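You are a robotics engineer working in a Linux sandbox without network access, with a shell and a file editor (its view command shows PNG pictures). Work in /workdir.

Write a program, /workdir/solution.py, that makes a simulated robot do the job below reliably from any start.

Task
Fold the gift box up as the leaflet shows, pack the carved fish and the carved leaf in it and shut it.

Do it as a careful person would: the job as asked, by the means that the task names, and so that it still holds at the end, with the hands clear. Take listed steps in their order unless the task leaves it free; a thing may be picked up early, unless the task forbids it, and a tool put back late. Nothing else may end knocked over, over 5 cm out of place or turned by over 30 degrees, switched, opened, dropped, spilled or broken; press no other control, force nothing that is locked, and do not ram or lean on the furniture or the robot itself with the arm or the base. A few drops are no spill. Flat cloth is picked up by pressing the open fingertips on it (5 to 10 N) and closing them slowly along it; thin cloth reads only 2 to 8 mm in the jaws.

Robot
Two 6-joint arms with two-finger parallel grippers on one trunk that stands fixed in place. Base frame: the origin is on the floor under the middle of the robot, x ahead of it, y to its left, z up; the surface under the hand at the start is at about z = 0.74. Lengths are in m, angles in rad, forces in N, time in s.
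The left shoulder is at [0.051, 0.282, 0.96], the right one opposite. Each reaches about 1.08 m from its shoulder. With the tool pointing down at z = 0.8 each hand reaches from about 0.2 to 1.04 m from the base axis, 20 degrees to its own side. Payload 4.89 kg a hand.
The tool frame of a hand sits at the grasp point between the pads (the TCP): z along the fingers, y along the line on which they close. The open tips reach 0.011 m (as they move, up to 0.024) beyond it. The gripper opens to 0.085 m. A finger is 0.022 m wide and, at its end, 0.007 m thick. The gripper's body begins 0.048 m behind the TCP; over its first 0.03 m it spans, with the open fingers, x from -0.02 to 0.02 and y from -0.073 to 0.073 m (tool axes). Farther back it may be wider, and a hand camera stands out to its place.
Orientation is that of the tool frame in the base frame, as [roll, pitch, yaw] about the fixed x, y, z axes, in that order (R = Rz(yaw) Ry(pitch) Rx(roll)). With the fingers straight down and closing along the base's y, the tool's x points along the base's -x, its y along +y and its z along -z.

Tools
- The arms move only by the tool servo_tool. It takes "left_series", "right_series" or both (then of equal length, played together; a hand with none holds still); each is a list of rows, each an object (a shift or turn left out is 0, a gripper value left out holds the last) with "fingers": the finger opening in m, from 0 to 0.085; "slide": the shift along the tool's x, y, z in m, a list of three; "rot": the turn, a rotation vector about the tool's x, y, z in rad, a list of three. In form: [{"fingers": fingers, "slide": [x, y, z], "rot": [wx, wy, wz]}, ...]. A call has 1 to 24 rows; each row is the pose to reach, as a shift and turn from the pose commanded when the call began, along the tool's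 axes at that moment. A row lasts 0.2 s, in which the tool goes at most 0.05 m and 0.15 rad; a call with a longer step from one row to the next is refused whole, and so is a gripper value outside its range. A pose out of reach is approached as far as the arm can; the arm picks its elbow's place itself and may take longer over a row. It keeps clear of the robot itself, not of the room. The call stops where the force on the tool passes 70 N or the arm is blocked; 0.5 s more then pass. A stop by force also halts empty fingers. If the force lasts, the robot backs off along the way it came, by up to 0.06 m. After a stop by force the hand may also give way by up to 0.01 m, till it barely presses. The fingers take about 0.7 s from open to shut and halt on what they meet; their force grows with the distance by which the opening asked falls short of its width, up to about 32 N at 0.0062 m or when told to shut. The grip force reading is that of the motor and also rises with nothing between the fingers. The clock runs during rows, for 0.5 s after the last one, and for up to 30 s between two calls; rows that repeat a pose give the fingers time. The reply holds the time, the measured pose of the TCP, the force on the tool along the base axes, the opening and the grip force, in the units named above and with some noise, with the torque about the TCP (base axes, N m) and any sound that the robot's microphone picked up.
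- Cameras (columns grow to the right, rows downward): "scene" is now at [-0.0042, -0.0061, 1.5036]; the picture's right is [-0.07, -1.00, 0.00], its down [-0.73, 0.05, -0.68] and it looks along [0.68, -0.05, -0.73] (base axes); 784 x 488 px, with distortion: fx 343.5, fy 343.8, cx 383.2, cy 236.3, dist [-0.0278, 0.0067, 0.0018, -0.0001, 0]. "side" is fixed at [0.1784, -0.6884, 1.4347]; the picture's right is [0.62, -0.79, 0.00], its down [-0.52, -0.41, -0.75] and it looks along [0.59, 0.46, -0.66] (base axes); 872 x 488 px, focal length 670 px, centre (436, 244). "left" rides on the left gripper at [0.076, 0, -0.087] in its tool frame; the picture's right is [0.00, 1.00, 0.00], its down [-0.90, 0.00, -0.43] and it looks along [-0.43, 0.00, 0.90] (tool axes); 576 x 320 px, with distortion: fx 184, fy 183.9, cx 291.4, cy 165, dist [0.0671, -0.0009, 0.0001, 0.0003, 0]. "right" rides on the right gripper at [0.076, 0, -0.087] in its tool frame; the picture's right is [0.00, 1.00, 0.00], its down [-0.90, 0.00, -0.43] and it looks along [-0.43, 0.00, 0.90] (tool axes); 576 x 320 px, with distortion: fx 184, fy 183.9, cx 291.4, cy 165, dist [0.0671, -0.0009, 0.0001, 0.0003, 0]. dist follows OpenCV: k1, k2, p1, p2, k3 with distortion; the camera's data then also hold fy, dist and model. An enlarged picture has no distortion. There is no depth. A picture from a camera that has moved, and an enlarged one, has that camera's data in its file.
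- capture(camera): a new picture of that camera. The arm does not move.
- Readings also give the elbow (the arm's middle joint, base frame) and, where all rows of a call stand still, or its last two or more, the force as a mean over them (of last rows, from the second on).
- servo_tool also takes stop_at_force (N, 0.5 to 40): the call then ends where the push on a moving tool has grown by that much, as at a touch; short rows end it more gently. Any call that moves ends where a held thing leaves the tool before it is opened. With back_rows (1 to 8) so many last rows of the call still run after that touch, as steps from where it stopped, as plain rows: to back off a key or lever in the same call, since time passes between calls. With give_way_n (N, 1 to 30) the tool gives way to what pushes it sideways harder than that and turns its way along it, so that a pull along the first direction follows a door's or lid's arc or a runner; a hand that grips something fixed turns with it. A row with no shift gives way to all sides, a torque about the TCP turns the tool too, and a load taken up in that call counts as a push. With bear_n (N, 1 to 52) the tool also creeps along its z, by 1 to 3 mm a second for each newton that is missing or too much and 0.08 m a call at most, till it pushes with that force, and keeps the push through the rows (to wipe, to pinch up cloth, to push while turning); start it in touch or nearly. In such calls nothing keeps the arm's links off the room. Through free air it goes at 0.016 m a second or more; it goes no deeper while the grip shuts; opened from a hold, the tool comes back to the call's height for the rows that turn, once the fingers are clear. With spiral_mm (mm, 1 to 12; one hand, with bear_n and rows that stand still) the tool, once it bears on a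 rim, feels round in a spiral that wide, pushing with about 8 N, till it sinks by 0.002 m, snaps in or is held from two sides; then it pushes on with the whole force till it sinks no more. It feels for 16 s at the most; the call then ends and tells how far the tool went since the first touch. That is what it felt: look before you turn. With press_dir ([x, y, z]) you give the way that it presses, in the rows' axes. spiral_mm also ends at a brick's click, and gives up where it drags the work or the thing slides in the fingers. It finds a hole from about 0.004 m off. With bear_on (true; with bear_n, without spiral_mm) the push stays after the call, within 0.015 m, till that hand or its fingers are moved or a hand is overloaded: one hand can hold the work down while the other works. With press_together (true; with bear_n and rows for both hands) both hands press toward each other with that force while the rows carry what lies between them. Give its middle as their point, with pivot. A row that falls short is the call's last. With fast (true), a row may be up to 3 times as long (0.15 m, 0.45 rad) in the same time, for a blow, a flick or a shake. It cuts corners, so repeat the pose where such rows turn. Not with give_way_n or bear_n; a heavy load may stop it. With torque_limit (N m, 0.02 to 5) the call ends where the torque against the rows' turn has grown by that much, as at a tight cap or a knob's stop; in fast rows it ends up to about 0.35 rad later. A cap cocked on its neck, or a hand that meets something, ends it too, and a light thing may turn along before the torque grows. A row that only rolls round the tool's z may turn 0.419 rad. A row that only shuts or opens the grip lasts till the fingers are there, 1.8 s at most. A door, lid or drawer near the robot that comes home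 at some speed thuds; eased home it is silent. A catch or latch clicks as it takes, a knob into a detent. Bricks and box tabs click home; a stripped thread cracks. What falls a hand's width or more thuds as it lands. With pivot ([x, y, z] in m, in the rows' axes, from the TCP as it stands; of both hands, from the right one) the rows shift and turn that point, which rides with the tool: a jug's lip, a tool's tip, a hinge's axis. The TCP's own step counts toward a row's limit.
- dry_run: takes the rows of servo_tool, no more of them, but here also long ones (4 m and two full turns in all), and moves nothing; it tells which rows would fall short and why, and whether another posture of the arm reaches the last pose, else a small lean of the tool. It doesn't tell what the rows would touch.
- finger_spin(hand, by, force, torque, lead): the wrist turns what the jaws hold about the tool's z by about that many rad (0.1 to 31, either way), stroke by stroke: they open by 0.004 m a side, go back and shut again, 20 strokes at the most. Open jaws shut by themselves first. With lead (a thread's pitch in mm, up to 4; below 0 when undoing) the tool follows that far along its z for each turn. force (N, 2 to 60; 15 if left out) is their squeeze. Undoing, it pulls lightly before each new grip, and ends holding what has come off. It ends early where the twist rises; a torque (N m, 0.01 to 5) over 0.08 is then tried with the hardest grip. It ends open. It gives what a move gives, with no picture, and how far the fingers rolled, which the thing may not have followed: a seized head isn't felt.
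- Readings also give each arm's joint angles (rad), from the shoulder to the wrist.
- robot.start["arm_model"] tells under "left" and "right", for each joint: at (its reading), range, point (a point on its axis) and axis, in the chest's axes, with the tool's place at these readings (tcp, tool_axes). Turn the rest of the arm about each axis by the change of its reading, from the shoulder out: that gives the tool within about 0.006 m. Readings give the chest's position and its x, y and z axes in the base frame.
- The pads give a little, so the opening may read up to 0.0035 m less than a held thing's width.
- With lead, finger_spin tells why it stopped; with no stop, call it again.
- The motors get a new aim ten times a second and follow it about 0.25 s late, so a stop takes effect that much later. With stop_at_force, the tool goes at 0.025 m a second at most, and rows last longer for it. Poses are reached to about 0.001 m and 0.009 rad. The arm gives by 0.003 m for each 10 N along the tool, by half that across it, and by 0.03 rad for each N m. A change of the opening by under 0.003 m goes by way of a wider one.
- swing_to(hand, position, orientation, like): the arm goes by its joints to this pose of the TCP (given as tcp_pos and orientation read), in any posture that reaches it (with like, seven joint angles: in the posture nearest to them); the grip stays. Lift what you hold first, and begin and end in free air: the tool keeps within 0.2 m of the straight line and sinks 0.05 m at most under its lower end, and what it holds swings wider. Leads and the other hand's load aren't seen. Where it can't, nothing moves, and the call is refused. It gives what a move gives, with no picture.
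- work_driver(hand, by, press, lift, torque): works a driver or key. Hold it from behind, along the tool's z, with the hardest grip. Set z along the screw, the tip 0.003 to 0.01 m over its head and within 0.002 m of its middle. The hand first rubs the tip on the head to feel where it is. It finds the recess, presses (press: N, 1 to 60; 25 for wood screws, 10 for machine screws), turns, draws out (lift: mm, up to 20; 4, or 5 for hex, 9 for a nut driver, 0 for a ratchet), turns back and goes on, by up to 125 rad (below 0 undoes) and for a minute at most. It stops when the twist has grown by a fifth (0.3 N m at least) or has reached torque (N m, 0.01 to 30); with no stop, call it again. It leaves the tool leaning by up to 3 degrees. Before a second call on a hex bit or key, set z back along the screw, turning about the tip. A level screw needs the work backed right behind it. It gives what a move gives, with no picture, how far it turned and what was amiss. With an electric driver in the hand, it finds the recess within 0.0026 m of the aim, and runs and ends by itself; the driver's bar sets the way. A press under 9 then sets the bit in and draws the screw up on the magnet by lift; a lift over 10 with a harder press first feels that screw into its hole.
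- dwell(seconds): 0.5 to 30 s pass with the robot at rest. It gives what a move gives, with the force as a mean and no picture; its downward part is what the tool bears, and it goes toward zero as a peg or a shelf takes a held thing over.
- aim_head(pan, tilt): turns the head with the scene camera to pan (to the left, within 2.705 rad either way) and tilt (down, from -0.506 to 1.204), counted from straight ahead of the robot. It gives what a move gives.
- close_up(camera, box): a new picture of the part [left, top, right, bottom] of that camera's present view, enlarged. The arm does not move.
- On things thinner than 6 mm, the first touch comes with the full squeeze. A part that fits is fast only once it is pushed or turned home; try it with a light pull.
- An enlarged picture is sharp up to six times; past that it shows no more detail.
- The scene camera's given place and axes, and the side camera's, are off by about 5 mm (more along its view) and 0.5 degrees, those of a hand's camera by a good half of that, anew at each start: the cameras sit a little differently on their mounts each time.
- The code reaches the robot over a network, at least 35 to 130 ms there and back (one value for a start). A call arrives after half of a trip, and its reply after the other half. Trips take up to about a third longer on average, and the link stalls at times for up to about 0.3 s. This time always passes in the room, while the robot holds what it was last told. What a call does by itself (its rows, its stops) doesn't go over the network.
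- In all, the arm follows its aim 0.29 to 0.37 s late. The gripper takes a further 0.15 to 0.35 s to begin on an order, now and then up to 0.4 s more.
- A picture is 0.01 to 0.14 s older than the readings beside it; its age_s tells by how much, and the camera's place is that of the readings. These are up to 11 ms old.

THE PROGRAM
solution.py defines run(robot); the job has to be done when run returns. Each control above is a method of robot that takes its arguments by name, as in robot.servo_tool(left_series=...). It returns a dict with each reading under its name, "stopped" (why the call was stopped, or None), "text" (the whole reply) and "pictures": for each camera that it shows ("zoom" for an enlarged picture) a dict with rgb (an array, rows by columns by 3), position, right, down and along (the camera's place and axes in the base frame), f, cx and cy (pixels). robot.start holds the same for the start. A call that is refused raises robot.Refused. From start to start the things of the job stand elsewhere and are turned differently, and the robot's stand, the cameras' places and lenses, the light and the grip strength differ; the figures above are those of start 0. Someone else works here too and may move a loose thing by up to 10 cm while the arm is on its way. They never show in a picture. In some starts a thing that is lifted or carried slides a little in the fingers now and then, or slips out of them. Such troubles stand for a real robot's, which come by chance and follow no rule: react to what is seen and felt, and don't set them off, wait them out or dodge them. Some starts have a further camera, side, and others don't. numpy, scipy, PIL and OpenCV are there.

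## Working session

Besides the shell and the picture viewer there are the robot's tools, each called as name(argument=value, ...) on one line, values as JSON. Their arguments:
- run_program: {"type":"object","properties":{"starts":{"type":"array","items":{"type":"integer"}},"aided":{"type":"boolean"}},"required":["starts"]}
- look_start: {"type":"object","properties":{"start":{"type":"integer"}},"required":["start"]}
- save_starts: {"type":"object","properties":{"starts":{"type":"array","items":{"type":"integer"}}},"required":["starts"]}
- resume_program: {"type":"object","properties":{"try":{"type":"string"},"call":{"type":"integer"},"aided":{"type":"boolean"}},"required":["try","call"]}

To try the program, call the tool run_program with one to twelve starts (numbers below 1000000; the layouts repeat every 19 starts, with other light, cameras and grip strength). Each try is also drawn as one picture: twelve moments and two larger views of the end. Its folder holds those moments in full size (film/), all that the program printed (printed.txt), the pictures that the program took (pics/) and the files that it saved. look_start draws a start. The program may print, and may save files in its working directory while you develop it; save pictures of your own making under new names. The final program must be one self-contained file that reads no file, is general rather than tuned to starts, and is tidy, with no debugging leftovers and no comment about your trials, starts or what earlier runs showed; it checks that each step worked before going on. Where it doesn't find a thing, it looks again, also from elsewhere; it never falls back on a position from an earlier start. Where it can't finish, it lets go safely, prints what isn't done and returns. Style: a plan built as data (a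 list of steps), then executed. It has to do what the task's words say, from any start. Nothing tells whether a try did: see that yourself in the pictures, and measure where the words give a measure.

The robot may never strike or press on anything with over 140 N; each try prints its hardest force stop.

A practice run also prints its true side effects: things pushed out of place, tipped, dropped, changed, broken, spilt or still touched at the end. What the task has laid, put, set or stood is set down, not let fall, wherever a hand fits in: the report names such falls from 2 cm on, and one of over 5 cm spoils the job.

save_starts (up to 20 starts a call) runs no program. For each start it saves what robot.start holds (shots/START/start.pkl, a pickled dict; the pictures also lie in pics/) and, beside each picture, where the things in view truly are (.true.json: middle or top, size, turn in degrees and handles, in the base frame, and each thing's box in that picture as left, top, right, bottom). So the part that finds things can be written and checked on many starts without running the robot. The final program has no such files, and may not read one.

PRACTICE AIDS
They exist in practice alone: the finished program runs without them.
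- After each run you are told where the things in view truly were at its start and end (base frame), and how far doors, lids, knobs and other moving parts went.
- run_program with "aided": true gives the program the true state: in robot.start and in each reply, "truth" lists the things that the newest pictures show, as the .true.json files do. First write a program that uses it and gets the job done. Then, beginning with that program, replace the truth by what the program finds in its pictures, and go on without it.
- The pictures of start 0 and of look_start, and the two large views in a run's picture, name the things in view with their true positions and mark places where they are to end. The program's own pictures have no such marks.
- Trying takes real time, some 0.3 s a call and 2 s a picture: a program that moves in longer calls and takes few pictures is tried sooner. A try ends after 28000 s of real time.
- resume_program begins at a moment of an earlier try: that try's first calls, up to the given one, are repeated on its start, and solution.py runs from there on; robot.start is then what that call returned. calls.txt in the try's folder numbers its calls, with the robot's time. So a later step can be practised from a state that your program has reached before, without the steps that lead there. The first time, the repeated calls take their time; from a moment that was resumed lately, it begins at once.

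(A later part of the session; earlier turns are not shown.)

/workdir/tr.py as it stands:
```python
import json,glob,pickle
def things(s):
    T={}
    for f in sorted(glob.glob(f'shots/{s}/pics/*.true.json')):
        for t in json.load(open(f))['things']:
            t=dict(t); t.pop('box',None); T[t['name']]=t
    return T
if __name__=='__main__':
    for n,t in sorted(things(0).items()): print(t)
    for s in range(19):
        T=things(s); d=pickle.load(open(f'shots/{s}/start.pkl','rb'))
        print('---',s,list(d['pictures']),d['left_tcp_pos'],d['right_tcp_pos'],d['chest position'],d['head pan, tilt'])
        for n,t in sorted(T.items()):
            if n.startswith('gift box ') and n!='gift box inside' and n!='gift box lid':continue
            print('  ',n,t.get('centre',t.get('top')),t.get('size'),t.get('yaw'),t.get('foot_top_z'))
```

```bash
cd /workdir && cat src/d_fold.py src/e_lid.py
```

```text
# ---------------------------------------------------------------- the tray

def locate(job):
    """Find the box anew from the head; give the view."""
    eyes, folds = job.eyes, job.folds
    view = eyes.close_up(surroundings(job.box))
    box, (length,) = eyes.fit([view], job.box, folds, (10, 5, 3))
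    note(job, f'locate {length}', box=box)
    if length < 200:
        view = eyes.close_up(surroundings(job.box, 140))
        box = eyes.search(view, folds, job.box.origin, 420, job.box.yaw + np.arange(-48, 49, 3))[1]
        box, (length,) = eyes.fit([view], box, folds)
        require(length >= 200, "the box is not seen")
    job.box = box
    return view


def check_fold(job, crease, unfolded):
    """See that the box looks as job.folds has it, and not as it would with this crease at the other angle."""
    view = locate(job)
    folded, failed = (view.agreement(job.box, folds) for folds in (job.folds, {**job.folds, crease: unfolded}))
    note(job, f'check {crease} {folded} {folded - failed}')
    if failed > folded + 40:
        job.folds[crease] = unfolded
        raise StepFailed(f"the {crease} is not folded")


def hold_floor(job, hand, x=40.0, y=0.0, lean=25.0, back=0.0):
    """Take over pressing the box's floor on the table, with shut fingers that lean out of the other hand's way."""
    arms, s = job.arms, SIGN[hand]
    R = turn(EX, -back) @ turn(EY, lean * s) @ outward(hand)
    lowest = -np.sign(R[2, :2].round(3)) * (PAD_HALF, PAD_THICK)
    if job.holder == hand:
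        return

    def at(z):
        return job.box.pose((s * x, y, z), R, 0, lowest)
    arms.travel({hand: at(8)}, 70)
    arms.move(hand, [at(-14)], step=5, settle=2)
    require(arms.force(hand)[2] > 18 and arms.tip(hand, lowest)[2] < TABLE_Z + 8, "the floor of the box is not held down")
    aim = arms.aim[hand]
    arms.move(hand, [aim._replace(p=aim.p + arms.force(hand) * (1, 1, 0) / 2.9)], settle=2)     # no sideways push
    note(job, 'hold', hand, lowest)
    if job.holder:
        lift_off(job, job.holder)
    job.holder = hand


def lift_off(job, hand):
    job.arms.move(hand, [raised(job.arms.aim[hand], by) for by in (20, 85)])
    if job.holder == hand:
        job.holder = None


def raise_side(job, hand):
    """Lift the side by pushing on its edge, and bend it far over so that it springs back to upright."""
    arms, s = job.arms, SIGN[hand]
    corner = (-PAD_HALF, 0)

    def at(x, z):
        return job.box.pose((s * x, 0, z), outward(hand), 0, corner)

    def arc(radius, angle):
        return at(SIDE_X + radius * cos(angle) + MID * sin(angle), MID + radius * sin(angle) - MID * cos(angle))
    hold_floor(job, OTHER[hand])
    arms.travel({hand: at(139, 6)}, 70)
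    arms.move(hand, [at(138, -1), at(124, -1.5)], step=3.5, settle=2)
    note(job, 'edge', hand, corner)
    require(s * arms.force(hand) @ job.box.R[:, 0] > 8, "the edge of the side is not felt")
    arms.move(hand, [arc(37.5, a) for a in span(0, 60, 6)], settle=2)
    arms.move(hand, [arc(np.interp(a, (60, 100, 135), (37.5, 39, 42)), a) for a in span(68, 138, 8)], settle=2)
    arms.move(hand, [arc(42, a) for a in span(144, 176, 6)], settle=2)
    note(job, 'flat', hand, corner)
    arms.move(hand, [arc(42, 140), arc(44, 115), at(75, 50), at(80, 70)], step=12)
    job.folds.update({hand + " side": 85, hand + " front ear": -38, hand + " back ear": -38})
    check_fold(job, hand + " side", 0)


def fold_ear(job, hand, end):
    """Sweep the ear in with one finger while the other backs the side, and pinch its crease."""
    arms, s = job.arms, SIGN[hand]
    way, pinch = (1, 0) if end == "back" else (-1, 17)

    def at(x, y, z=18, gap=36):
        return job.box.pose((s * x, way * y, z), pointing_down(-90), gap)
    hold_floor(job, OTHER[hand])
    arms.travel({hand: at(164, 98)}, 70)
    arms.move(hand, [at(84, 98), at(74, 85), at(74, 66), at(72.5, 58), at(72.5, 42)], step=12, settle=2)
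    arms.move(hand, [at(75, 42, gap=22)] * 2 + [at(79, 42, gap=pinch)] * 2 + [at(81, 42, gap=pinch)], settle=2)
    note(job, 'pinched', hand)
    pinched = arms.gap(hand)
    arms.move(hand, [at(80, 42, gap=21)] * 3 + [at(76, 42, gap=26)] * 2 + [at(72.5, 42)] * 2)
    arms.move(hand, [at(72.5, 58), at(74, 80), at(74, 85, 70)], step=20)
    require(pinched > 1.5 * CARD, "the ear is not in the jaws")
    job.folds[f"{hand} {end} ear"] = 88
    check_fold(job, f"{hand} {end} ear", -38)


def at_front(job, hand, y, z, lean, gap=FULL_GAP, depth=0.0):
    """The jaws astride the front wall; (y, z) is on the outer pad, depth from its tip."""
    s, R = SIGN[hand], turn(EX, lean) @ outward(hand)
    return job.box.pose((s * 15, y, z) + depth * R[:, 2], R, gap, (0, s * gap / 2))


def raise_front(job, hand):
    """Get a finger under the flaps beyond the table's edge, bend the top crease, and stand the wall up."""
    arms = job.arms

    def at(*place):
        return at_front(job, hand, *place)

    def under_end(angle, lean, radius=93):
        return at(-WALL_Y - radius * cos(angle), radius * sin(angle), lean, 48, 15)

    def about_top(angle, radius, depth):
        return at(-111 - radius * cos(angle) - MID * sin(angle), 7 + radius * sin(angle) - MID * cos(angle), 0, 48, depth)

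    def about_foot(angle, radius):
        return at(-WALL_Y - radius * cos(angle), MID + radius * sin(angle), 50)
    if job.holder:
        lift_off(job, job.holder)
    hold_floor(job, OTHER[hand], 0, 32, 0, 35)
    locate(job)
    start = under_end(0, 30, 105)
    arms.move(hand, [raised(start, 90), start])
    arms.move(hand, [under_end(a, 30) for a in span(0, 20, 5)] + [under_end(20, k) for k in span(24, 0, 8)], step=9, settle=2)
    note(job, '20', hand)
    arms.move(hand, [about_top(a, 49, 15) for a in span(36, 88, 8)], settle=2)
    arms.move(hand, [about_top(a, 34, 0) for a in span(96, 136, 9)], settle=2)
    note(job, '130', hand)
    arms.move(hand, [at(-112, 42, 0, 48), at(-125, 62, 0, 48)], step=20)
    arms.move(hand, [at(-125 - 35 * k, 62 - 22 * k, 50 * k) for k in span(0, 1, 0.16)] + [at(-125, -4, 50), about_foot(-7, 44)])
    note(job, 'under', hand)
    arms.move(hand, [about_foot(a, np.interp(a, (30, 80), (43, 39))) for a in span(0, 84, 8)], settle=2)
    note(job, '86', hand)
    job.folds.update({"front wall": 45, "wall top": 57})


def roll_front(job, hand):
    """Roll the inner wall over the ears, and rock the pinched wall until its tabs snap into their slots."""
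    arms, s = job.arms, SIGN[hand]

    def at(*place):
        return at_front(job, hand, *place)

    def on_top(z):
        return job.box.pose((s * 30, -63, z), turn(EY, 15 * s) @ outward(hand), 0, (PAD_HALF, 0))
    arms.heard = ""
    arms.move(hand, [at(-70, 39, 50, gap) for gap in span(80, 42, 5.5)], settle=1)
    arms.move(hand, [at(-70, 39, lean, 42) for lean in span(43, 0, 8)]
              + [at(-69, z, 0, gap) for z, gap in ((32, 42), (26, 38), (20, 34), (15, 30), (11, 26), (9, 26))], step=4, settle=2)
    note(job, 'down', hand)
    arms.move(hand, [at(-68, 9, 0, 19)._replace(gap=0)], settle=3)
    for _ in range(4):
        for lean in (14, -5):
            arms.move(hand, [at(-68, 9, lean, max(arms.gap(hand) - 6, 10))._replace(gap=0)], settle=1)
            note(job, f'lean {lean}', hand)
        if arms.gap(hand) < 11:
            break
    arms.move(hand, [at(-68, 9, 0, 10)._replace(gap=0)], settle=1)
    thickness = arms.gap(hand)
    arms.set_gap(hand, 26, settle=3)
    arms.travel({hand: on_top(55)}, 85, settle=1)
    require(thickness < 11.5, "the inner wall does not come home")
    arms.move(hand, [on_top(40)], step=5, settle=2)
    note(job, 'seated', hand, (PAD_HALF, 0))
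    lift_off(job, job.holder)
    lift_off(job, hand)
    require(arms.heard.count("click") >= 2, "the tabs did not click into their slots")
    job.folds = {name: 90 for name in PANELS if name.endswith(("side", "ear")) or name in ("front wall", "wall top", "inner wall")}


# ---------------------------------------------------------------- the lid

UPRIGHT = WALL_Y + 8     # y of the lid while it is held upright


def on_back(radius, angle, behind=0.0):
    """(y, z) on the unbent back wall and lid when they are raised by angle."""
    return WALL_Y + radius * cos(angle) + behind * sin(angle), MID + radius * sin(angle) - behind * cos(angle)


def astride_front(job, hand, z, gap, tilt=0.0):
    """The jaws astride the front wall, the box tilted by that much about its front edge."""
    s, tip = SIGN[hand], turn(EX, tilt)
    point = (0, -68, tilt / 13) + tip @ (s * 40, 68 - 63.1, z)
    return job.box.pose(point, tip @ turn(EY, 35 * s) @ outward(hand), gap)


def grip_front(job, hand):
    arms = job.arms
    arms.move(hand, [astride_front(job, hand, z, 40) for z in (85, 60, 25)])
    arms.set_gap(hand, 0, settle=3)
    note(job, 'gripped', hand)
    require(6 < arms.gap(hand) < 12.5, "the front wall is not in the jaws")


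def let_go(job, hand):
    job.arms.set_gap(hand, 40, settle=2)
    lift_off(job, hand)


def at_wing(job, hand, x, y, z, gap, swing=0.0, pad=1, lean=45.0):
    """The leading corner of the rear pad (pad=1) or of the jaws' middle (0), x outside a wing's crease."""
    s = SIGN[hand]
    R = turn(EZ, -s * swing) @ turn(EY, lean * s) @ outward(hand)
    return job.box.pose((s * (WING_X + x), y, z), R, gap, (-PAD_HALF, -s * pad * gap / 2))


def raise_back(job, hand):
    """Tilt the box to get a finger under a wing, sweep the lid upright and hold it by its corner."""
    arms, holder = job.arms, OTHER[hand]
    arms.move_both({h: [job.box.pose((SIGN[h] * 150, 0, 100), turn(EY, SIGN[h] * 30) @ outward(h), 40)] for h in HANDS})
    locate(job)
    grip_front(job, holder)
    arms.move(hand, [at_wing(job, hand, 52, 190, z, FULL_GAP, lean=30) for z in (100, 50)])
    arms.move(holder, [astride_front(job, holder, 25, 0, tilt) for tilt in (4, 9, 13)])
    arms.move(hand, [at_wing(job, hand, x, 190, z, FULL_GAP, lean=30) for x, z in ((42, 22), (22, 15))], step=10)
    arms.move(holder, [astride_front(job, holder, 24, 0, tilt) for tilt in (9, 4, -1)])
    arms.move(hand, [at_wing(job, hand, 22, *on_back(115, a, MID), np.interp(a, (55, 85), (85, 24)))
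                     for a in span(26, 86, 6)], settle=1)
    note(job, 'upright', hand, (-11, 0))
    arms.move(hand, [at_wing(job, hand, x, UPRIGHT, z, 20, pad=0) for x, z in ((15, 135), (-20, 145))], step=15)
    arms.move(hand, [at_wing(job, hand, -20, UPRIGHT, 145, 0, pad=0)], settle=3)
    note(job, 'pinched', hand, (-11, 0))
    require(arms.gap(hand) > 1.2, "the lid is not in the jaws")
    let_go(job, holder)
    arms.press(hand, -EZ, 3)
    note(job, 'seated', hand, (-11, 0))
    job.folds["back wall"] = 36


def fold_flap(job, hand):
    arms = job.arms

    def at(ahead, up, gap=0):
        return job.box.pose((0, UPRIGHT - ahead, MID + WALL + LID + up), outward(hand), gap)
    start = at(-20, 55)
    arms.move(hand, [raised(arms.aim[hand], 130), start, at(-20, 28)])
    arms.move(hand, [at(*spot) for spot in ((0, 28), (12, 24), (22, 14), (27, 0), (27, -12))], step=7, settle=2)
    note(job, 'pushed', HANDS)
    felt = np.linalg.norm(arms.force(hand))
    arms.move(hand, [at(27, 0), at(27, 40)], step=15)
    require(felt > 1.5, "the flap is not felt")
    job.folds["flap"] = 58


def pinched_wing(job, hand, angle, gap=0, radius=11):
    return at_wing(job, hand, radius * cos(angle), UPRIGHT - radius * sin(angle), 116, gap, angle, 0)


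def turn_wing(job, hand):
    """Pinch the wing and bend it square, no farther: its spring against the side is what keeps the lid shut."""
    arms = job.arms
    arms.set_gap(hand, 30, settle=1)
    arms.move(hand, [pinched_wing(job, hand, 0, 30)], step=20)
    arms.move(hand, [pinched_wing(job, hand, 0)], settle=3)
    require(arms.gap(hand) > 1.2, "the wing is not in the jaws")
    arms.move(hand, [pinched_wing(job, hand, a) for a in span(8, 88, 8.25)], settle=2)
    note(job, 'turned', HANDS, (-11, 0))
    require(arms.gap(hand) > 1.2, "the wing slid out of the jaws")
    arms.move(hand, [pinched_wing(job, hand, a) for a in span(80, 47, 8.25)])
    job.folds[hand + " wing"] = 43


def leave_wing(job, hand):
    job.arms.set_gap(hand, 16, settle=1)
    job.arms.move(hand, [pinched_wing(job, hand, 47, 16, 55)], step=15)


def fold_wings(job, hand):
    """The hands take turns at holding the lid up; then it is let back while the tray is held."""
    arms, other = job.arms, OTHER[hand]
    arms.move(hand, [at_wing(job, hand, 50, UPRIGHT, z, 30, pad=0) for z in (200, 150)])
    turn_wing(job, hand)
    turn_wing(job, other)
    leave_wing(job, other)
    arms.move(other, [job.box.pose((SIGN[other] * 100, -40, 130), turn(EY, SIGN[other] * 35) @ outward(other), 40)])
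    grip_front(job, other)
    leave_wing(job, hand)
    let_go(job, other)
```

```bash
cd /workdir && cat src/f_pack.py src/g_shut.py src/z_main.py; cat build.py dev_head.py dev_tail.py
```

```text
# ---------------------------------------------------------------- packing

def oval(middle, length, width, sharpness):
    along = np.cos(np.linspace(0, np.pi, 13))
    return [(middle + length / 2 * x, s * width / 2 * (1 - x * x) ** sharpness) for x in along for s in (-1, 1)]


CARVINGS = {"fish": [oval(11, 86, 41, 0.5), [(-28, 7), (-55, 17), (-55, -17), (-28, -7)]],
            "leaf": [oval(8, 93, 50, 0.8), [(-35, 3), (-54, 3), (-54, -3), (-35, -3)]]}
WIDEST = 8.0            # where along a carving it is gripped
WAIST = 10.0            # half its height
BOARD = 9.0
SLANT = 30.0            # the carvings are too long to lie square in the box


def carving_at(name, frame):
    return [frame.world(np.pad(piece, ((0, 0), (0, 1)))) for piece in CARVINGS[name]]


def spot(view, name, middle, radius, cell, yaws):
    """How surely the carving shows on the level of middle, and its frame there."""
    chart = Chart(middle, radius, cell)
    shown = ndimage.grey_closing(chart.of(view, view.carving[name]), int(4 / cell) + 2)
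    return chart.match(2 * shown - 1, lambda yaw: carving_at(name, Frame((0, 0, 0), yaw)), yaws, int(np.ceil(8 / cell)))


def see_carving(view, name, middle, radius):
    """The frame of the carving, or None where it does not show."""
    rough = spot(view, name, middle, radius, 4, range(0, 360, 10))[1]
    sureness, frame = spot(view, name, rough.origin, 90, 1.2,
                           [rough.yaw + half + a for half in (0, 180) for a in range(-10, 11, 2)])
    note(None, f'see {name} {sureness:.2f} {frame.origin} {wrap(frame.yaw):.0f}')
    return frame if sureness > 0.45 else None


def look_down(job, hand, place, heading=165.0, height=130.0):
    """A picture from the hand, with its camera straight above place."""
    over = Frame((place[0], place[1], TABLE_Z), heading)
    job.arms.travel({hand: over.pose((-55, 0, height), pointing_down(0), FULL_GAP)}, height, settle=1)
    return job.eyes.look(hand)


def find_carving(job, hand, name):
    """Look for the carving from the head, then from the hand over the box and over the rest of the table."""
    level = TABLE_Z + BOARD + WAIST
    area = job.table.frame.world([(x, y, 0) for x in (-480, 420) for y in (0, 480)])
    frame = see_carving(job.eyes.close_up(area), name, (*job.table.frame.world((-30, 440, 0))[:2], level), 450)
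    for x in (0, -250, -450):
        if frame is None:
            place = job.box.world((x, -20 - x / 4, level - TABLE_Z))
            frame = see_carving(look_down(job, hand, place, height=200), name, place, 260)
    require(frame, f"the {name} is not seen")
    return frame


def facing_robot(yaw):
    """Of the two headings along yaw, the one that the wrist has most room about."""
    return 165 + wrap(2 * (yaw - 165)) / 2


def pick(job, hand, name, frame):
    """Grip the carving across its widest part, after looking at it from right above."""
    arms, width = job.arms, np.ptp(CARVINGS[name][0], axis=0)[1]
    for _ in range(4):
        last, view = frame, look_down(job, hand, frame.origin, facing_robot(frame.yaw), 110)
        frame = see_carving(view, name, last.origin, 180)
        require(frame, f"the {name} is no longer where it was")
        if np.linalg.norm(frame.origin - last.origin) < 25:
            break
    beside = frame.world([(x, s * y, -WAIST) for x in (0, 8, 16) for y in (width / 2 + 8, width / 2 + 14) for s in (-1, 1)])
    foot = BOARD if sampled(view.board, view.project(beside)).mean() > 0.3 else CARD
    grip = Frame((*frame.world((WIDEST, 0, 0))[:2], TABLE_Z + foot), last.yaw + wrap(2 * (frame.yaw - last.yaw)) / 2)

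    def at(z, gap=width + 20):
        return grip.pose((0, 0, z), pointing_down(facing_robot(last.yaw) - last.yaw), width)._replace(gap=gap)
    arms.move(hand, [at(90), at(56)])
    blocked = arms.feel(hand, [at(3)], 5, step=5)
    if not blocked:
        arms.move(hand, [at(3, 0)], settle=3)
    note(job, f'gripped {foot}', hand)
    if blocked or abs(arms.gap(hand) - width) > 5:
        arms.move(hand, [arms.aim[hand]._replace(gap=width + 14)] * 3 + [at(110, width + 14)])
        raise StepFailed(f"the {name} is not in the jaws")


def stow(job, hand, name, x):
    """Carry the carving over its place, see how it lies in the jaws, and set it down on the floor of the box."""
    arms, box, width = job.arms, job.box, job.arms.gap(hand)
    above = box.pose((x, 4, 64), pointing_down(-90 - SLANT), width)._replace(gap=0)
    arms.travel({hand: above}, 64, step=30, settle=1, carrying=True)
    held = see_carving(job.eyes.look(hand), name, arms.tip(hand) + (0, 0, WAIST - 3), 100)
    shift = np.zeros(3)
    if held:
        outline = box.local(np.concatenate(carving_at(name, held)))
        shift[:2] = x - box.local(held.origin)[0], 3.5 - (outline[:, 1].min() + outline[:, 1].max()) / 2
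    note(job, f'carried {shift}', hand)
    above = above._replace(p=above.p + box.R @ shift)
    arms.feel(hand, [above, raised(above, -54)], 5, step=5) or arms.feel(hand, [raised(above, -60)], 3, step=1.5)
    note(job, 'down', hand)
    require(arms.tip(hand)[2] < TABLE_Z + 20 or arms.gap(hand) < width - 10, f"the {name} does not go into the box")
    arms.set_gap(hand, width + 9, settle=2)
    lift_off(job, hand)


def is_packed(job, name, frame, x):
    outline = job.box.local(np.concatenate(carving_at(name, frame)))
    note(job, f'packed? {outline.min(axis=0)} {outline.max(axis=0)}')
    return (abs(outline[:, 0]).max() < 83 and -56 < outline[:, 1].min() and outline[:, 1].max() < 63
            and abs(job.box.local(frame.origin)[0] - x) < 12)


def pack(job, hand, name, x):
    park(job)
    locate(job)
    pick(job, hand, name, find_carving(job, hand, name))
    stow(job, hand, name, x)
    middle = job.box.world((0, 0, CARD + WAIST))
    frame = see_carving(look_down(job, hand, middle, job.box.yaw - 90 - SLANT), name, middle, 140)
    require(frame and is_packed(job, name, frame, x), f"the {name} does not lie in its place in the box")


# ---------------------------------------------------------------- shutting

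def leaning(hand, lean=30.0):
    """Fingers closing along the box's x and leaning to the hand's side, the camera toward the robot."""
    return turn(EY, lean * SIGN[hand]) @ pointing_down(-90)


def on_lid(along, ajar, above=MID):
    """(y, z) on the lid, along from its hinge, when it is ajar by that angle."""
    return WALL_Y - along * cos(ajar) + above * sin(ajar), MID + WALL + along * sin(ajar) + above * cos(ajar)


def at_rim(job, hand, y, z, pitch=22.0):
    """The lowest rear corner of the shut fingers over the front wall, across from the other hand."""
    s = SIGN[hand]
    return job.box.pose((-s * 36, y, z), turn(EX, pitch) @ leaning(hand), 0, (-PAD_HALF, -s * PAD_THICK))


def at_lid(job, hand, y, z, pitch=0.0, x=50.0, lean=17.0, toe=0.0, gap=58.0):
    """The lowest front corner of the inner fingertip."""
    s = SIGN[hand]
    R = turn(EX, pitch) @ turn(EZ, -s * toe) @ leaning(hand, lean)
    return job.box.pose((s * x, y, z), R, gap, (PAD_HALF, s * gap / 2))


def astride_lid(job, hand, ajar, squeeze=0.0):
    """The end of the inner fingertip on the lid's front edge, where the lid cannot push the box away."""
    y, z = on_lid(LID + 0.5, ajar)
    folded, slope = np.clip(squeeze / 0.6, 0, 1), 56 - ajar
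    return at_lid(job, hand, y - 11 * cos(slope), z - 11 * sin(slope), 14 - 8 * folded + 0.8 * slope,
                  53.5 - 25 * squeeze, 31 + 4 * folded, 3 * folded)


def press_rim(job, hand):
    arms = job.arms
    park(job)
    locate(job)
    arms.move(hand, [at_rim(job, hand, -54, z) for z in (120, 60)])
    arms.move(hand, [at_rim(job, hand, -54, 42)], step=5, settle=2)
    note(job, 'rim', hand, (-11, 7))
    require(arms.force(hand)[2] > 5, "the front wall is not felt")


def lower_lid(job, hand):
    arms = job.arms
    arms.move(hand, [at_lid(job, hand, 110, 220)] + [at_lid(job, hand, 222, z, x=-20) for z in (200, 80)])
    edge = [on_back(WALL + LID, a, MID) for a in span(35, 88, 6)]
    arms.move(hand, [at_lid(job, hand, y, z - 20, x=np.interp(y, (110, 190), (50, -20))) for y, z in edge]
              + [at_lid(job, hand, *on_lid(104 + 12 * k, 85 - 29 * k), -20 * k) for k in span(0, 1, 0.2)], settle=2)
    note(job, '56', hand, (11, 29))
    arms.move(hand, [at_lid(job, hand, *on_lid(LID + 12, 54), -20)], step=5, settle=4)
    note(job, 'over', hand, (11, 29))
    arms.move(hand, [astride_lid(job, hand, 56)], step=8, settle=6)
    note(job, 'on top', hand, (11, 29))
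    push = arms.force(hand) @ job.box.R
    require(push[2] > max(push[1], 0.8), "the lid's edge is not under the fingertip")


def tuck_wings(job, hand):
    arms = job.arms
    start = astride_lid(job, hand, 56)
    arms.move(hand, [at_rim(job, hand, -60, 56), at_rim(job, hand, -80, 90), at_rim(job, hand, -80, 190),
                     start._replace(p=start.p + 70 * EZ), start._replace(p=start.p + 15 * EZ), start], settle=1)
    note(job, 'both', HANDS)
    arms.move_both({h: [astride_lid(job, h, 56, k) for k in span(0.1, 1, 0.1)] for h in HANDS}, settle=2)
    note(job, 'squeezed', HANDS)
    arms.move_both({h: [astride_lid(job, h, a, 1) for a in span(53, 42, 3)] for h in HANDS}, settle=2)
    note(job, '42', HANDS)
    require(sum(arms.force(h)[2] for h in HANDS) < 9, "a wing is caught on the rim")
    arms.move_both({h: [astride_lid(job, h, a, 1) for a in span(39, 24, 3)] for h in HANDS}, settle=2)
    note(job, '24', HANDS)
    arms.move_both({h: [arms.aim[h]._replace(p=arms.aim[h].p + job.box.R @ (SIGN[h] * x, 0, z)) for x, z in ((7, 0), (14, 1), (30, 20), (70, 70))] for h in HANDS}, settle=1)
    job.folds.update({"back wall": 90, "lid": 64, "left wing": 87, "right wing": 87})
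    check_fold(job, "lid", 20)


def tuck_flap(job, hand):
    arms, closer = job.arms, OTHER[hand]
    box = job.box.shifted((0, 3, 0))

    def backing(ajar, behind=0.0, up=0.0):
        """The rear fingertip behind the back wall, the front one on the lid."""
        pitch = -ajar - 8
        return box.pose((0, WALL_Y + 2 + behind, 36 + up), turn(EX, pitch) @ outward(closer), FULL_GAP, (0, -SIGN[closer] * FULL_GAP / 2))

    def tucking(y, z=57):
        return box.pose((0, y, z), turn(EX, 15) @ pointing_down(-90), 0, (-PAD_HALF, 0))
    arms.move(hand, [tucking(-90, 140), tucking(-72, 105)])
    arms.move(closer, [backing(28, 20, 70), backing(28, 20), backing(27)], settle=1)
    note(job, 'backed', HANDS)
    arms.move(hand, [tucking(*spot) for spot in ((-68, 90), (-62, 80), (-55, 73), (-51, 66), (-51, 57))], step=6, settle=2)
    note(job, 'tucked', HANDS)
    arms.move(closer, [backing(a) for a in span(24, 11, 2.5)], settle=2)
    note(job, '11', HANDS)
    arms.move(hand, [tucking(-78), tucking(-100, 100)])
    arms.move(closer, [backing(a) for a in span(9, -2, 2.5)], settle=2)
    note(job, 'shut', HANDS)
    arms.move(closer, [backing(4, 5, 5), backing(4, 10, 70)], settle=2)
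    note(job, 'free', HANDS)
    park(job)
    job.folds.update({"lid": 90, "flap": 90, "left wing": 90, "right wing": 90})
    check_fold(job, "lid", 82)


# ---------------------------------------------------------------- the plan

class Job:
    """The robot and what is known of the work."""

    def __init__(self, robot):
        self.robot, self.arms, self.eyes = robot, Arms(robot), Eyes(robot)
        self.table = self.box = self.holder = None
        self.folds = {}


Step = namedtuple("Step", "name action arguments")

PLAN = [
    Step("bring the blank to the table's edge", bring_blank, ()),
    Step("raise the left side", raise_side, ("left",)),
    Step("raise the right side", raise_side, ("right",)),
    Step("fold the right back ear in", fold_ear, ("right", "back")),
    Step("fold the right front ear in", fold_ear, ("right", "front")),
    Step("fold the left back ear in", fold_ear, ("left", "back")),
    Step("fold the left front ear in", fold_ear, ("left", "front")),
    Step("raise the front wall", raise_front, ("left",)),
    Step("roll the front wall over and lock its tabs", roll_front, ("left",)),
    Step("raise the back wall", raise_back, ("left",)),
    Step("fold the lid's flap in", fold_flap, ("right",)),
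    Step("fold the lid's wings in", fold_wings, ("right",)),
    Step("pack the fish", pack, ("left", "fish", 37)),
    Step("pack the leaf", pack, ("left", "leaf", -37)),
    Step("hold the tray", press_rim, ("left",)),
    Step("lower the lid", lower_lid, ("right",)),
    Step("tuck the wings in", tuck_wings, ("left",)),
    Step("tuck the flap in and shut the lid", tuck_flap, ("left",)),
]


def carry_out(job, plan):
    for step in plan:
        try:
            step.action(job, *step.arguments)
        except Exception as trouble:
            print("Not done:", step.name, trouble)
            return


def run(robot):
    carry_out(Job(robot), PLAN)
"""build.py final | build.py dev [LAST] | build.py res RUN FIRST [LAST]   (env LOOK=0 drops truth pictures)"""
import sys,glob,base64,pickle,os
parts=[open(f).read() for f in sorted(glob.glob('src/*.py'))]
m=sys.argv[1]
if m=='final': open('solution.py','w').write(''.join(parts)); sys.exit()
state='';first=0;last=None
if m=='dev' and len(sys.argv)>2: last=int(sys.argv[2])
if m=='res':
    run=glob.glob(f'runs/{sys.argv[2]}*')[0]; first=int(sys.argv[3]); last=int(sys.argv[4]) if len(sys.argv)>4 else None
    b=open(f'{run}/state{first:02d}.pkl','rb').read(); state=base64.b64encode(b).decode(); print('resume',run,'call',pickle.loads(b)['n'])
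cfg=f'STATE={state!r}\nFIRST={first}\nLAST={last}\nLOOK={os.environ.get("LOOK","1")}\n'
open('solution.py','w').write(parts[0]+cfg+open('dev_head.py').read()+''.join(parts[1:])+open('dev_tail.py').read())
compile(open('solution.py').read(),'s','exec')
import pickle, base64, time, traceback
np.set_printoptions(precision=1,suppress=True,linewidth=200)
_log=open('log.txt','w')
def print(*a):
    _log.write(' '.join(map(str,a))+'\n'); _log.flush()
SHORT={'left side':'LS','right side':'RS','left front ear':'LFE','right front ear':'RFE','left back ear':'LBE','right back ear':'RBE','front wall':'FW','wall top':'WT','inner wall':'IW','back wall':'BW','lid':'LID','lid flap':'FLAP','left lid wing':'LW','right lid wing':'RW'}
SKIP=('t:','left_tcp','right_tcp','left_ori','right_ori','left_wrist_force:','right_wrist_force:','left_ft','right_ft','left_fi','right_fi','left_j','right_j','left_e','right_e','chest','head','left joints','right joints','left_mean','right_mean')
class Spy:
    def __init__(s,r,n=0): s._r=r; s.n=n; s.start=r.start; s.Refused=r.Refused; s.truth=r.start.get('truth'); s.cams={k:{a:b for a,b in v.items()} for k,v in r.start.get('pictures',{}).items()}
    def __getattr__(s,k):
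        f=getattr(s._r,k)
        def call(**kw):
            s.n+=1; r=f(**kw)
            if r.get('truth'): s.truth=r['truth']
            s.cams.update(r.get('pictures',{}))
            ex=[l[:230] for l in r['text'].split('\n') if l and not l.startswith(SKIP)]
            if ex and k not in('close_up','capture'): print('   >>',s.n,ex)
            return r
        return call
def _proj(p,X):
    d=np.asarray(X)/1000-p['position']; z=d@p['along']; return p['cx']+p['f']*(d@p['right'])/z,p['cy']+p['f']*(d@p['down'])/z,z
SIZE={'scene':(784,488),'side':(872,488),'left':(576,320),'right':(576,320)}
def snap(job,cam,X=(0,0,30),half=190,tag=''):
    r=job.robot
    if cam in HANDS: im=r.capture(camera=cam)['pictures'][cam]['rgb'][::-1,::-1]
    else:
        if cam not in r.cams: r.capture(camera=cam)
        u,v,z=_proj(r.cams[cam],job.box.world(X)); W,H=SIZE[cam]; w=min(W/2,half/1000*r.cams[cam]['f']/z); h=w*H/W
        u=np.clip(u,w,W-w); v=np.clip(v,h,H-h)
        im=r.close_up(camera=cam,box=[float(u-w),float(v-h),float(u+w),float(v+h)])['pictures']['zoom']['rgb']
    cv2.imwrite(f's{r.n:03d}_{cam}_{tag.replace(" ","_")}.png',im[:,:,::-1])
def truth_line(job):
    T={t['name']:t for t in job.robot.truth or []}
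    if 'gift box' not in T or job.box is None: return ''
    b=T['gift box']
    if T.get('gift box inner wall',{'now':95}).get('now',0)>85: T={k:v for k,v in T.items() if not(('side' in k or 'ear' in k or 'front wall' in k or 'top' in k or 'inner' in k) and abs(v.get('now',0)-90)<(3 if 'side' in k else 6))}
    return f"box{job.box.local(1000*np.array(b['centre']))} {wrap(b['yaw']-job.box.yaw):.1f}/{b.get('tilt')} "+' '.join(f"{v}{T['gift box '+k]['now']:.0f}" for k,v in SHORT.items() if abs(T.get('gift box '+k,{}).get('now',0))>1)
def note(job,tag,hand=None,corner=(0,0),look=False,pic=(),box=None):
    if job is None: return print('    ',tag)
    a=job.arms
    if box is not None:
        tag+=f' d{job.box.local(box.origin)[:2]} {wrap(box.yaw-job.box.yaw):.1f}'
    look=look and job.robot.truth
    if look and LOOK: job.robot.capture(camera=look if isinstance(look,str) else 'scene')
    o=f"[{job.robot.n} {a.reply['t']:.0f}s] {tag}:"
    for h in ([hand] if isinstance(hand,str) else hand or []): o+=f" {h[0]} tip{job.box.local(a.tip(h,corner))} F{a.force(h)@job.box.R} g{a.gap(h):.1f}"
    print(o,truth_line(job))
    for cam in pic: snap(job,cam,tag=tag)
    if pic and LOOK: job.robot.capture(camera='scene')
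def true_box(job):
    T={t['name']:t for t in job.robot.truth}; c=1000*np.array(T['gift box']['centre']); c[2]=740
    job.box=Frame(c,T['gift box']['yaw'])
def _save(job,i):
    fr=lambda v:v and (v.origin,v.yaw)
    pickle.dump({'n':job.robot.n,'box':fr(job.box),'table':job.table and fr(job.table.frame),'job':{k:v for k,v in job.__dict__.items() if k not in('robot','arms','eyes','box','table')},'mounts':job.eyes.mounts,'hues':job.eyes.table_hues,
      'aim':{h:tuple(p) for h,p in job.arms.aim.items()},'reply':{k:v for k,v in job.arms.reply.items() if k not in('pictures','truth')}},open(f'state{i:02d}.pkl','wb'))
def run(robot):
    t0=time.time()
    if STATE:
        st=pickle.loads(base64.b64decode(STATE)); spy=Spy(robot,st['n']); spy.start={**st['reply'],**robot.start}; job=Job(spy)
        job.__dict__.update(st['job']); job.box=Frame(*st['box']); job.table=Table.__new__(Table); job.table.frame=Frame(*st['table']); job.eyes.mounts=st['mounts']; job.eyes.table_hues=st['hues']
        job.arms.aim={h:Pose(*p) for h,p in st['aim'].items()}
        for h in HANDS:
            if np.linalg.norm(job.arms.force(h))<1 and np.linalg.norm(job.arms.aim[h].p-job.arms.measured(h).p)>3: job.arms.take_aim(h); print('resync',h)
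    else: job=Job(Spy(robot))
    def wrapped(i,step):
        def f(job,*args):
            try: step.action(job,*args)
            except Exception as e:
                print('FAILED',step.name,repr(e),traceback.extract_tb(e.__traceback__)[1].line[:90] if isinstance(e,StepFailed) else traceback.format_exc()); note(job,'failed',HANDS,pic=['scene']); _save(job,50+i); raise
            note(job,f'== {i} {step.name} ({time.time()-t0:.0f})'); _save(job,i+1)
        return step._replace(action=f)
    carry_out(job,[wrapped(i,s) for i,s in enumerate(PLAN)][FIRST:LAST])
    note(job,'end',pic=['scene'])
```

```bash
cd /workdir && cat arm2.py sim.py kin.py lib.py L ed.py; ls runs | tail -8; ls runs/034_start13*; ./L 4 '>>|FAILED' 300 | grep -v "heard" | tail -30
```

```text
exec(open('sim.py').read().split('for s in map')[0])
d=start(0)
def trial(x,y,hand,hold):
    global J,hold_floor
    J=Job.__new__(Job); J.arms=A(d); J.holder=None; J.folds={}; J.box=Frame((x,y,740),-90); o=OTHER[hand]
    J.arms.aim={hand:J.box.pose((SIGN[hand]*74,-85,70),pointing_down(-90),36),o:J.box.pose((SIGN[o]*40,0,70),turn(EY,25*SIGN[o])@outward(o))}
    hold_floor=lambda j,h,*a:HF(j,h,*hold)
    raise_front(J,hand); roll_front(J,hand); W={}
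    for row,ln in J.arms.log[::2]:
        K={h:ik(h,row[h].p,row[h].R) for h in HANDS}; C={h:row[h].p+cloud(row[h].gap)@row[h].R.T for h in HANDS}
        L={h:np.concatenate([np.linspace(a,b,16) for a,b in zip(K[h][4],K[h][4][1:])]) for h in HANDS}
        dd,ii=cKDTree(L['left']).query(L['right']); j=dd.argmin()
        for k,v in (('arm',(round(dd[j]),ln[-3:],int(ii[j]//16),int(j//16))),('hh',(round(cKDTree(C['left']).query(C['right'])[0].min()),ln[-3:])),('hand-arm',(round(min(cKDTree(C[h]).query(L[OTHER[h]])[0].min() for h in HANDS)),ln[-3:])),('reach',(round(min(K[h][0] for h in HANDS)),))): W[k]=min(W.get(k,v),v)
    return W
HF=hold_floor
if __name__=='__main__':
  for a in [(620,-100,'left',(0,32,0,35)),(620,-190,'left',(0,32,0,35)),(620,-30,'left',(0,32,0,35)),(522,-160,'left',(0,32,0,35)),(616,-70,'right',(0,32,0,35))]: print(a,trial(*a))
  for hold in [(0,32,15,32),(0,32,25,25),(0,32,30,15)]:
    for hand in HANDS:
      for p in [(620,-30),(620,-190),(570,-240),(522,-30)]: print(hold,hand,p,trial(*p,hand,hold))
"""offline: reach / collision check of PLAN for all layouts"""
exec(open('lib.py').read())
import sys,traceback
from kin import ik
from scipy.spatial import cKDTree
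def cloud(gap):
    g=gap/2; t=tip_reach(gap); P=[]
    for z,y,x in [(t,g+7,11),(t-8,g+13,7),(t-25,g+13,11),(t-40,g+15,14),(t-46,g+28,14),(-45,max(g+30,48),14),(-66,66,20),(-85,45,37)]: P+=[(a*x,b*y,z) for a in(-1,1) for b in(-1,1)]
    for z,r in [(-100,38),(-125,40),(-150,42),(-180,45),(-210,45),(-242,50)]: P+=[(r*cos(a),r*sin(a),z) for a in range(0,360,30)]
    P+=[(x,y,z) for x in(63,99) for y in(-22,0,22) for z in(-83,-121)]+[(-55,y,z) for y in(-20,20) for z in(-83,-121)]
    return np.array(P)
class A(Arms):
    def __init__(s,d): s.reply=d; s.aim={h:s.measured(h) for h in HANDS}; s.log=[]; s.heard=''
    def _play(s,rows,**o):
        assert len(rows)<=24
        ln=[f for f in traceback.extract_stack() if f.name not in('_play','move','move_both','travel','feel','set_gap','follow')][-1]
        for r in rows: s.aim.update(r); s.log.append((dict(s.aim),f'{ln.name}:{ln.lineno}'))
    def force(s,h): return -SIGN[h]*J.box.R[:,0]*-2*getattr(s,'facing',1)
    def gap(s,h): return 45.5 if st.action is pack else 9
    def tip(s,h,c=0): return s.aim[h].p
    def press(s,*a): pass
require=lambda *a:0; locate=check_fold=lambda *a:0; see_carving=lambda *a:ITEM[0]; find_carving=lambda j,h,n:ITEM.__setitem__(0,Frame(1000*np.array(T['carved '+n]['centre']),T['carved '+n]['yaw'])) or ITEM[0]
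_stow=stow
def stow(*a): ITEM[0]=None; _stow(*a)
ITEM=[None]; st=PLAN[0]
for s in map(int,sys.argv[1:]) if sys.argv[1:] else range(19):
    d=start(s); T=things(s); J=Job.__new__(Job); J.arms=A(d); J.holder=None; J.folds={}; J.box=tbox(s); e=J.eyes=Eyes(None)
    v=[View(e,c,d['pictures'][c]) for c in ('scene','left','right')]; e.fit(v,J.box,{}); e.look=lambda c:v[0]
    hands=painted(v[0].shape,[v[0].project(J.arms.aim[h].p+1.25*cloud(85)@J.arms.aim[h].R.T) for h in HANDS])>0
    if s in(2,5,8,9,10): v[0].table|=hands
    tb=J.table=Table(v[0],J.box); out=[]
    def blank(job):
        for k in range(4):
            park(job); r=tb.route(job.box); c=Cage(tb,r); job.arms.facing=c.facing; job.arms.travel(c.poses(job.box,140,120,85),120); c.slide(job); out.append(f'leg{c.facing}{list(c.heading.values())}')
            if len(c.frames)==len(r): break
        for hd in(-90,None): job.arms.move_both({h:[job.box.pose((SIGN[h]*150,0,120),pointing_down(hd or c.heading[h]+180),85)] for h in HANDS})
    for i,st in enumerate(PLAN):
        if st.action is pack and not('carved fish' in T and 'carved leaf' in T): continue
        J.arms.log=[]; (blank if i==0 else st.action)(J,*st.arguments); W={}
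        def worst(k,x,lim,ln):
            if x<lim and x<W.get(k,(1e9,))[0]: W[k]=(round(x),ln)
        for row,ln in J.arms.log[::2]:
            C={h:row[h].p+cloud(row[h].gap)@row[h].R.T for h in HANDS}; K={h:ik(h,row[h].p,row[h].R) for h in HANDS}
            worst('hh',cKDTree(C['left']).query(C['right'])[0].min(),14,ln)
            L={h:np.concatenate([np.linspace(a,b,8) for a,b in zip(K[h][4],K[h][4][1:])]) for h in HANDS}
            worst('arm',cKDTree(L['left']).query(L['right'])[0].min(),125,ln)
            for h in HANDS:
                worst(h[0]+'reach',K[h][0],12,ln); worst(h[0]+'q6',180-abs(K[h][3]),15,ln); worst(h[0]+'q5',90-abs(K[h][2]-90),20,ln)
                for k,m,z,lim in(('tall',tb.headroom,1015,20),('low',tb.room,752,6),('item',tb.room,772,-10)):
                    P=C[h][C[h][:,2]<z]
                    if len(P) and (k=='tall' or st.action is not pack) and 'park' not in ln: worst(h[0]+k,tb.chart.read(m,P).min(),lim,ln)
        if W: out.append(f'{i}:'+','.join(f'{k}={a}@{b}' for k,(a,b) in W.items()))
    print(s,J.box.origin[:2].round(),round(wrap(J.box.yaw)),*out,flush=True)
"""offline UR kinematics: ik(hand,p,R)->(reach margin mm, joints deg, link points)"""
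import numpy as np
def ik(hand,p,R):
    s=1 if hand=='left' else -1
    B=np.array([60,420*s,960.]); z=R[:,2]; W=p-242*z; d=W-B; r=np.hypot(d[0],d[1])
    az=np.arctan2(d[1],d[0])+s*np.arcsin(min(1,134/r)); e=np.array([np.cos(az),np.sin(az),0]); n=np.array([-e[1],e[0],0])
    a5=np.cross(z,n); q5=np.degrees(np.arccos(np.clip(z@n*-s,-1,1))); a5/=np.linalg.norm(a5)
    P=W-100*a5; u,v=(P-B)@e,P[2]-960; L=np.hypot(u,v)
    q3=np.arccos(np.clip((L*L-425**2-392**2)/(2*425*392),-1,1)); el=np.arctan2(v,u)+np.arctan2(392*np.sin(q3),425+392*np.cos(q3))
    E=B+425*(np.cos(el)*e+np.array([0,0,np.sin(el)]))
    q6=np.degrees(np.arctan2(np.cross(-a5,R[:,0])@z,-a5@R[:,0]))
    return 817-L,np.degrees(q3),q5,q6,[E-s*7*n,P+s*127*n,P,W,p-100*z]
if __name__=='__main__':
    import pickle
    from scipy.spatial.transform import Rotation as Ro
    d=pickle.load(open('shots/0/start.pkl','rb'))
    for h in('left','right'): print(ik(h,1000*np.array(d[h+'_tcp_pos']),Ro.from_euler('xyz',d[h+'_orientation']).as_matrix())[:4],np.degrees(d[h+'_joint angles']).round(1),d[h+'_elbow'])
import glob,pickle,json,time
true_box=note=lambda *a,**k:0
exec(''.join(open(f).read() for f in sorted(glob.glob('src/*.py'))))
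from tr import things
np.set_printoptions(precision=1,suppress=True,linewidth=200)
def load(f):
    p=json.load(open(f[:-4]+'.json')); p['rgb']=cv2.imread(f)[:,:,::-1].copy(); return p
def start(s): return pickle.load(open(f'shots/{s}/start.pkl','rb'))
def tbox(s):
    t=things(s)['gift box']; return Frame((1000*t['centre'][0],1000*t['centre'][1],740),t['yaw'])
def draw(view,box,folds,k=2):
    im=cv2.resize(view.picture['rgb'][:,:,::-1],None,fx=k,fy=k,interpolation=cv2.INTER_CUBIC)
    P,N=view.outline(box,folds)
    for u in view.project(box.world(P)): cv2.circle(im,tuple(np.round(16*((u+.5)*k-.5)).astype(int).tolist()),16,(0,0,255),-1,cv2.LINE_AA,4)
    for u in view.edges(box,folds,3)[2]: cv2.circle(im,tuple(np.round(16*((u+.5)*k-.5)).astype(int).tolist()),12,(255,0,0),-1,cv2.LINE_AA,4)
    return im
def state(run,i):
    st=pickle.load(open(f'runs/{run}/state{i:02d}.pkl','rb')); e=Eyes(None); e.mounts=st['mounts']; e.table_hues=st['hues']; return e,Frame(*st['box']),st['job']['folds']
def pics(run,kind='zoom'): return sorted(glob.glob(f'runs/{run}/pics/*_{kind}.png'))
#!/bin/bash
# ./L [n last runs] [grep pattern]
cd /workdir; date +%T; for d in $(ls -d runs/* | tail -${1:-1}); do echo "#### $d"; grep -E "${2:-.}" $d/log.txt | sed -E "s/array//g; s/ +/ /g; s/\[ /[/g" | cut -c1-${3:-260}; done
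def ed(p,*pairs):
    p='/workdir/'+p; s=open(p).read()
    for a,b in zip(pairs[::2],pairs[1::2]):
        assert s.count(a)==1,(s.count(a),a); s=s.replace(a,b)
    open(p,'w').write(s)
032_start18
033_start0
033_start13
033_start6
034_start1
034_start12
034_start13
034_start6
calls.txt
film
film.png
log.txt
pics
printed.txt
s141_scene_failed.png
s143_scene_end.png
solution.py
state01.pkl
state02.pkl
state03.pkl
state04.pkl
state05.pkl
state06.pkl
state07.pkl
state08.pkl
state09.pkl
state10.pkl
state11.pkl
state12.pkl
state62.pkl
16:49:38
#### runs/034_start1
 >> 76 ['left hand out of reach, approached as far as the arm can: row 9 (row 9: the arm would meet the other arm; short by 0.007 m and 0.122 rad)']
 >> 81 ['left hand out of reach, approached as far as the arm can: row 7 (row 7: the arm would meet the other arm; short by 0.011 m and 0.14 rad)']
#### runs/034_start12
 >> 95 ['stopped in row 19 (left hand): the held thing left the tool; the commanded pose is now the measured one']
 >> 155 ["stopped in row 4 (left hand): the force on the tool changed by as much as was asked; the commanded pose now lies on the row's line, as far along as the tool got"]
 >> 171 ["stopped in row 4 (left hand): the force on the tool changed by as much as was asked; the commanded pose now lies on the row's line, as far along as the tool got"]
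#### runs/034_start13
 >> 50 ['stopped in row 5 (right hand): the held thing left the tool; the commanded pose is now the measured one']
 >> 84 ['stopped in row 20 (left hand): the held thing left the tool; the commanded pose is now the measured one']
 >> 140 ['stopped in row 7 (left hand): the held thing left the tool; the commanded pose is now the measured one']
FAILED pack the fish StepFailed('a move was stopped in row 7 (left hand): the held thing left the tool; the commanded pose is now the measured one') stow(job, hand, name, x)
#### runs/034_start6
 >> 75 ['left hand out of reach, approached as far as the arm can: row 7 (row 7: the arm would meet the other arm; short by 0.004 m and 0.07 rad)']
 >> 76 ['left hand out of reach, approached as far as the arm can: row 5 (row 5: the arm would meet the other arm; short by 0.009 m and 0.0 rad)']
 >> 77 ['left hand out of reach, approached as far as the arm can: row 1 (row 1: the arm would meet the other arm; short by 0.004 m and 0.0 rad)']
 >> 79 ['left hand out of reach, approached as far as the arm can: row 3 (row 3: the arm would meet the other arm; short by 0.012 m and 0.0 rad)']
```

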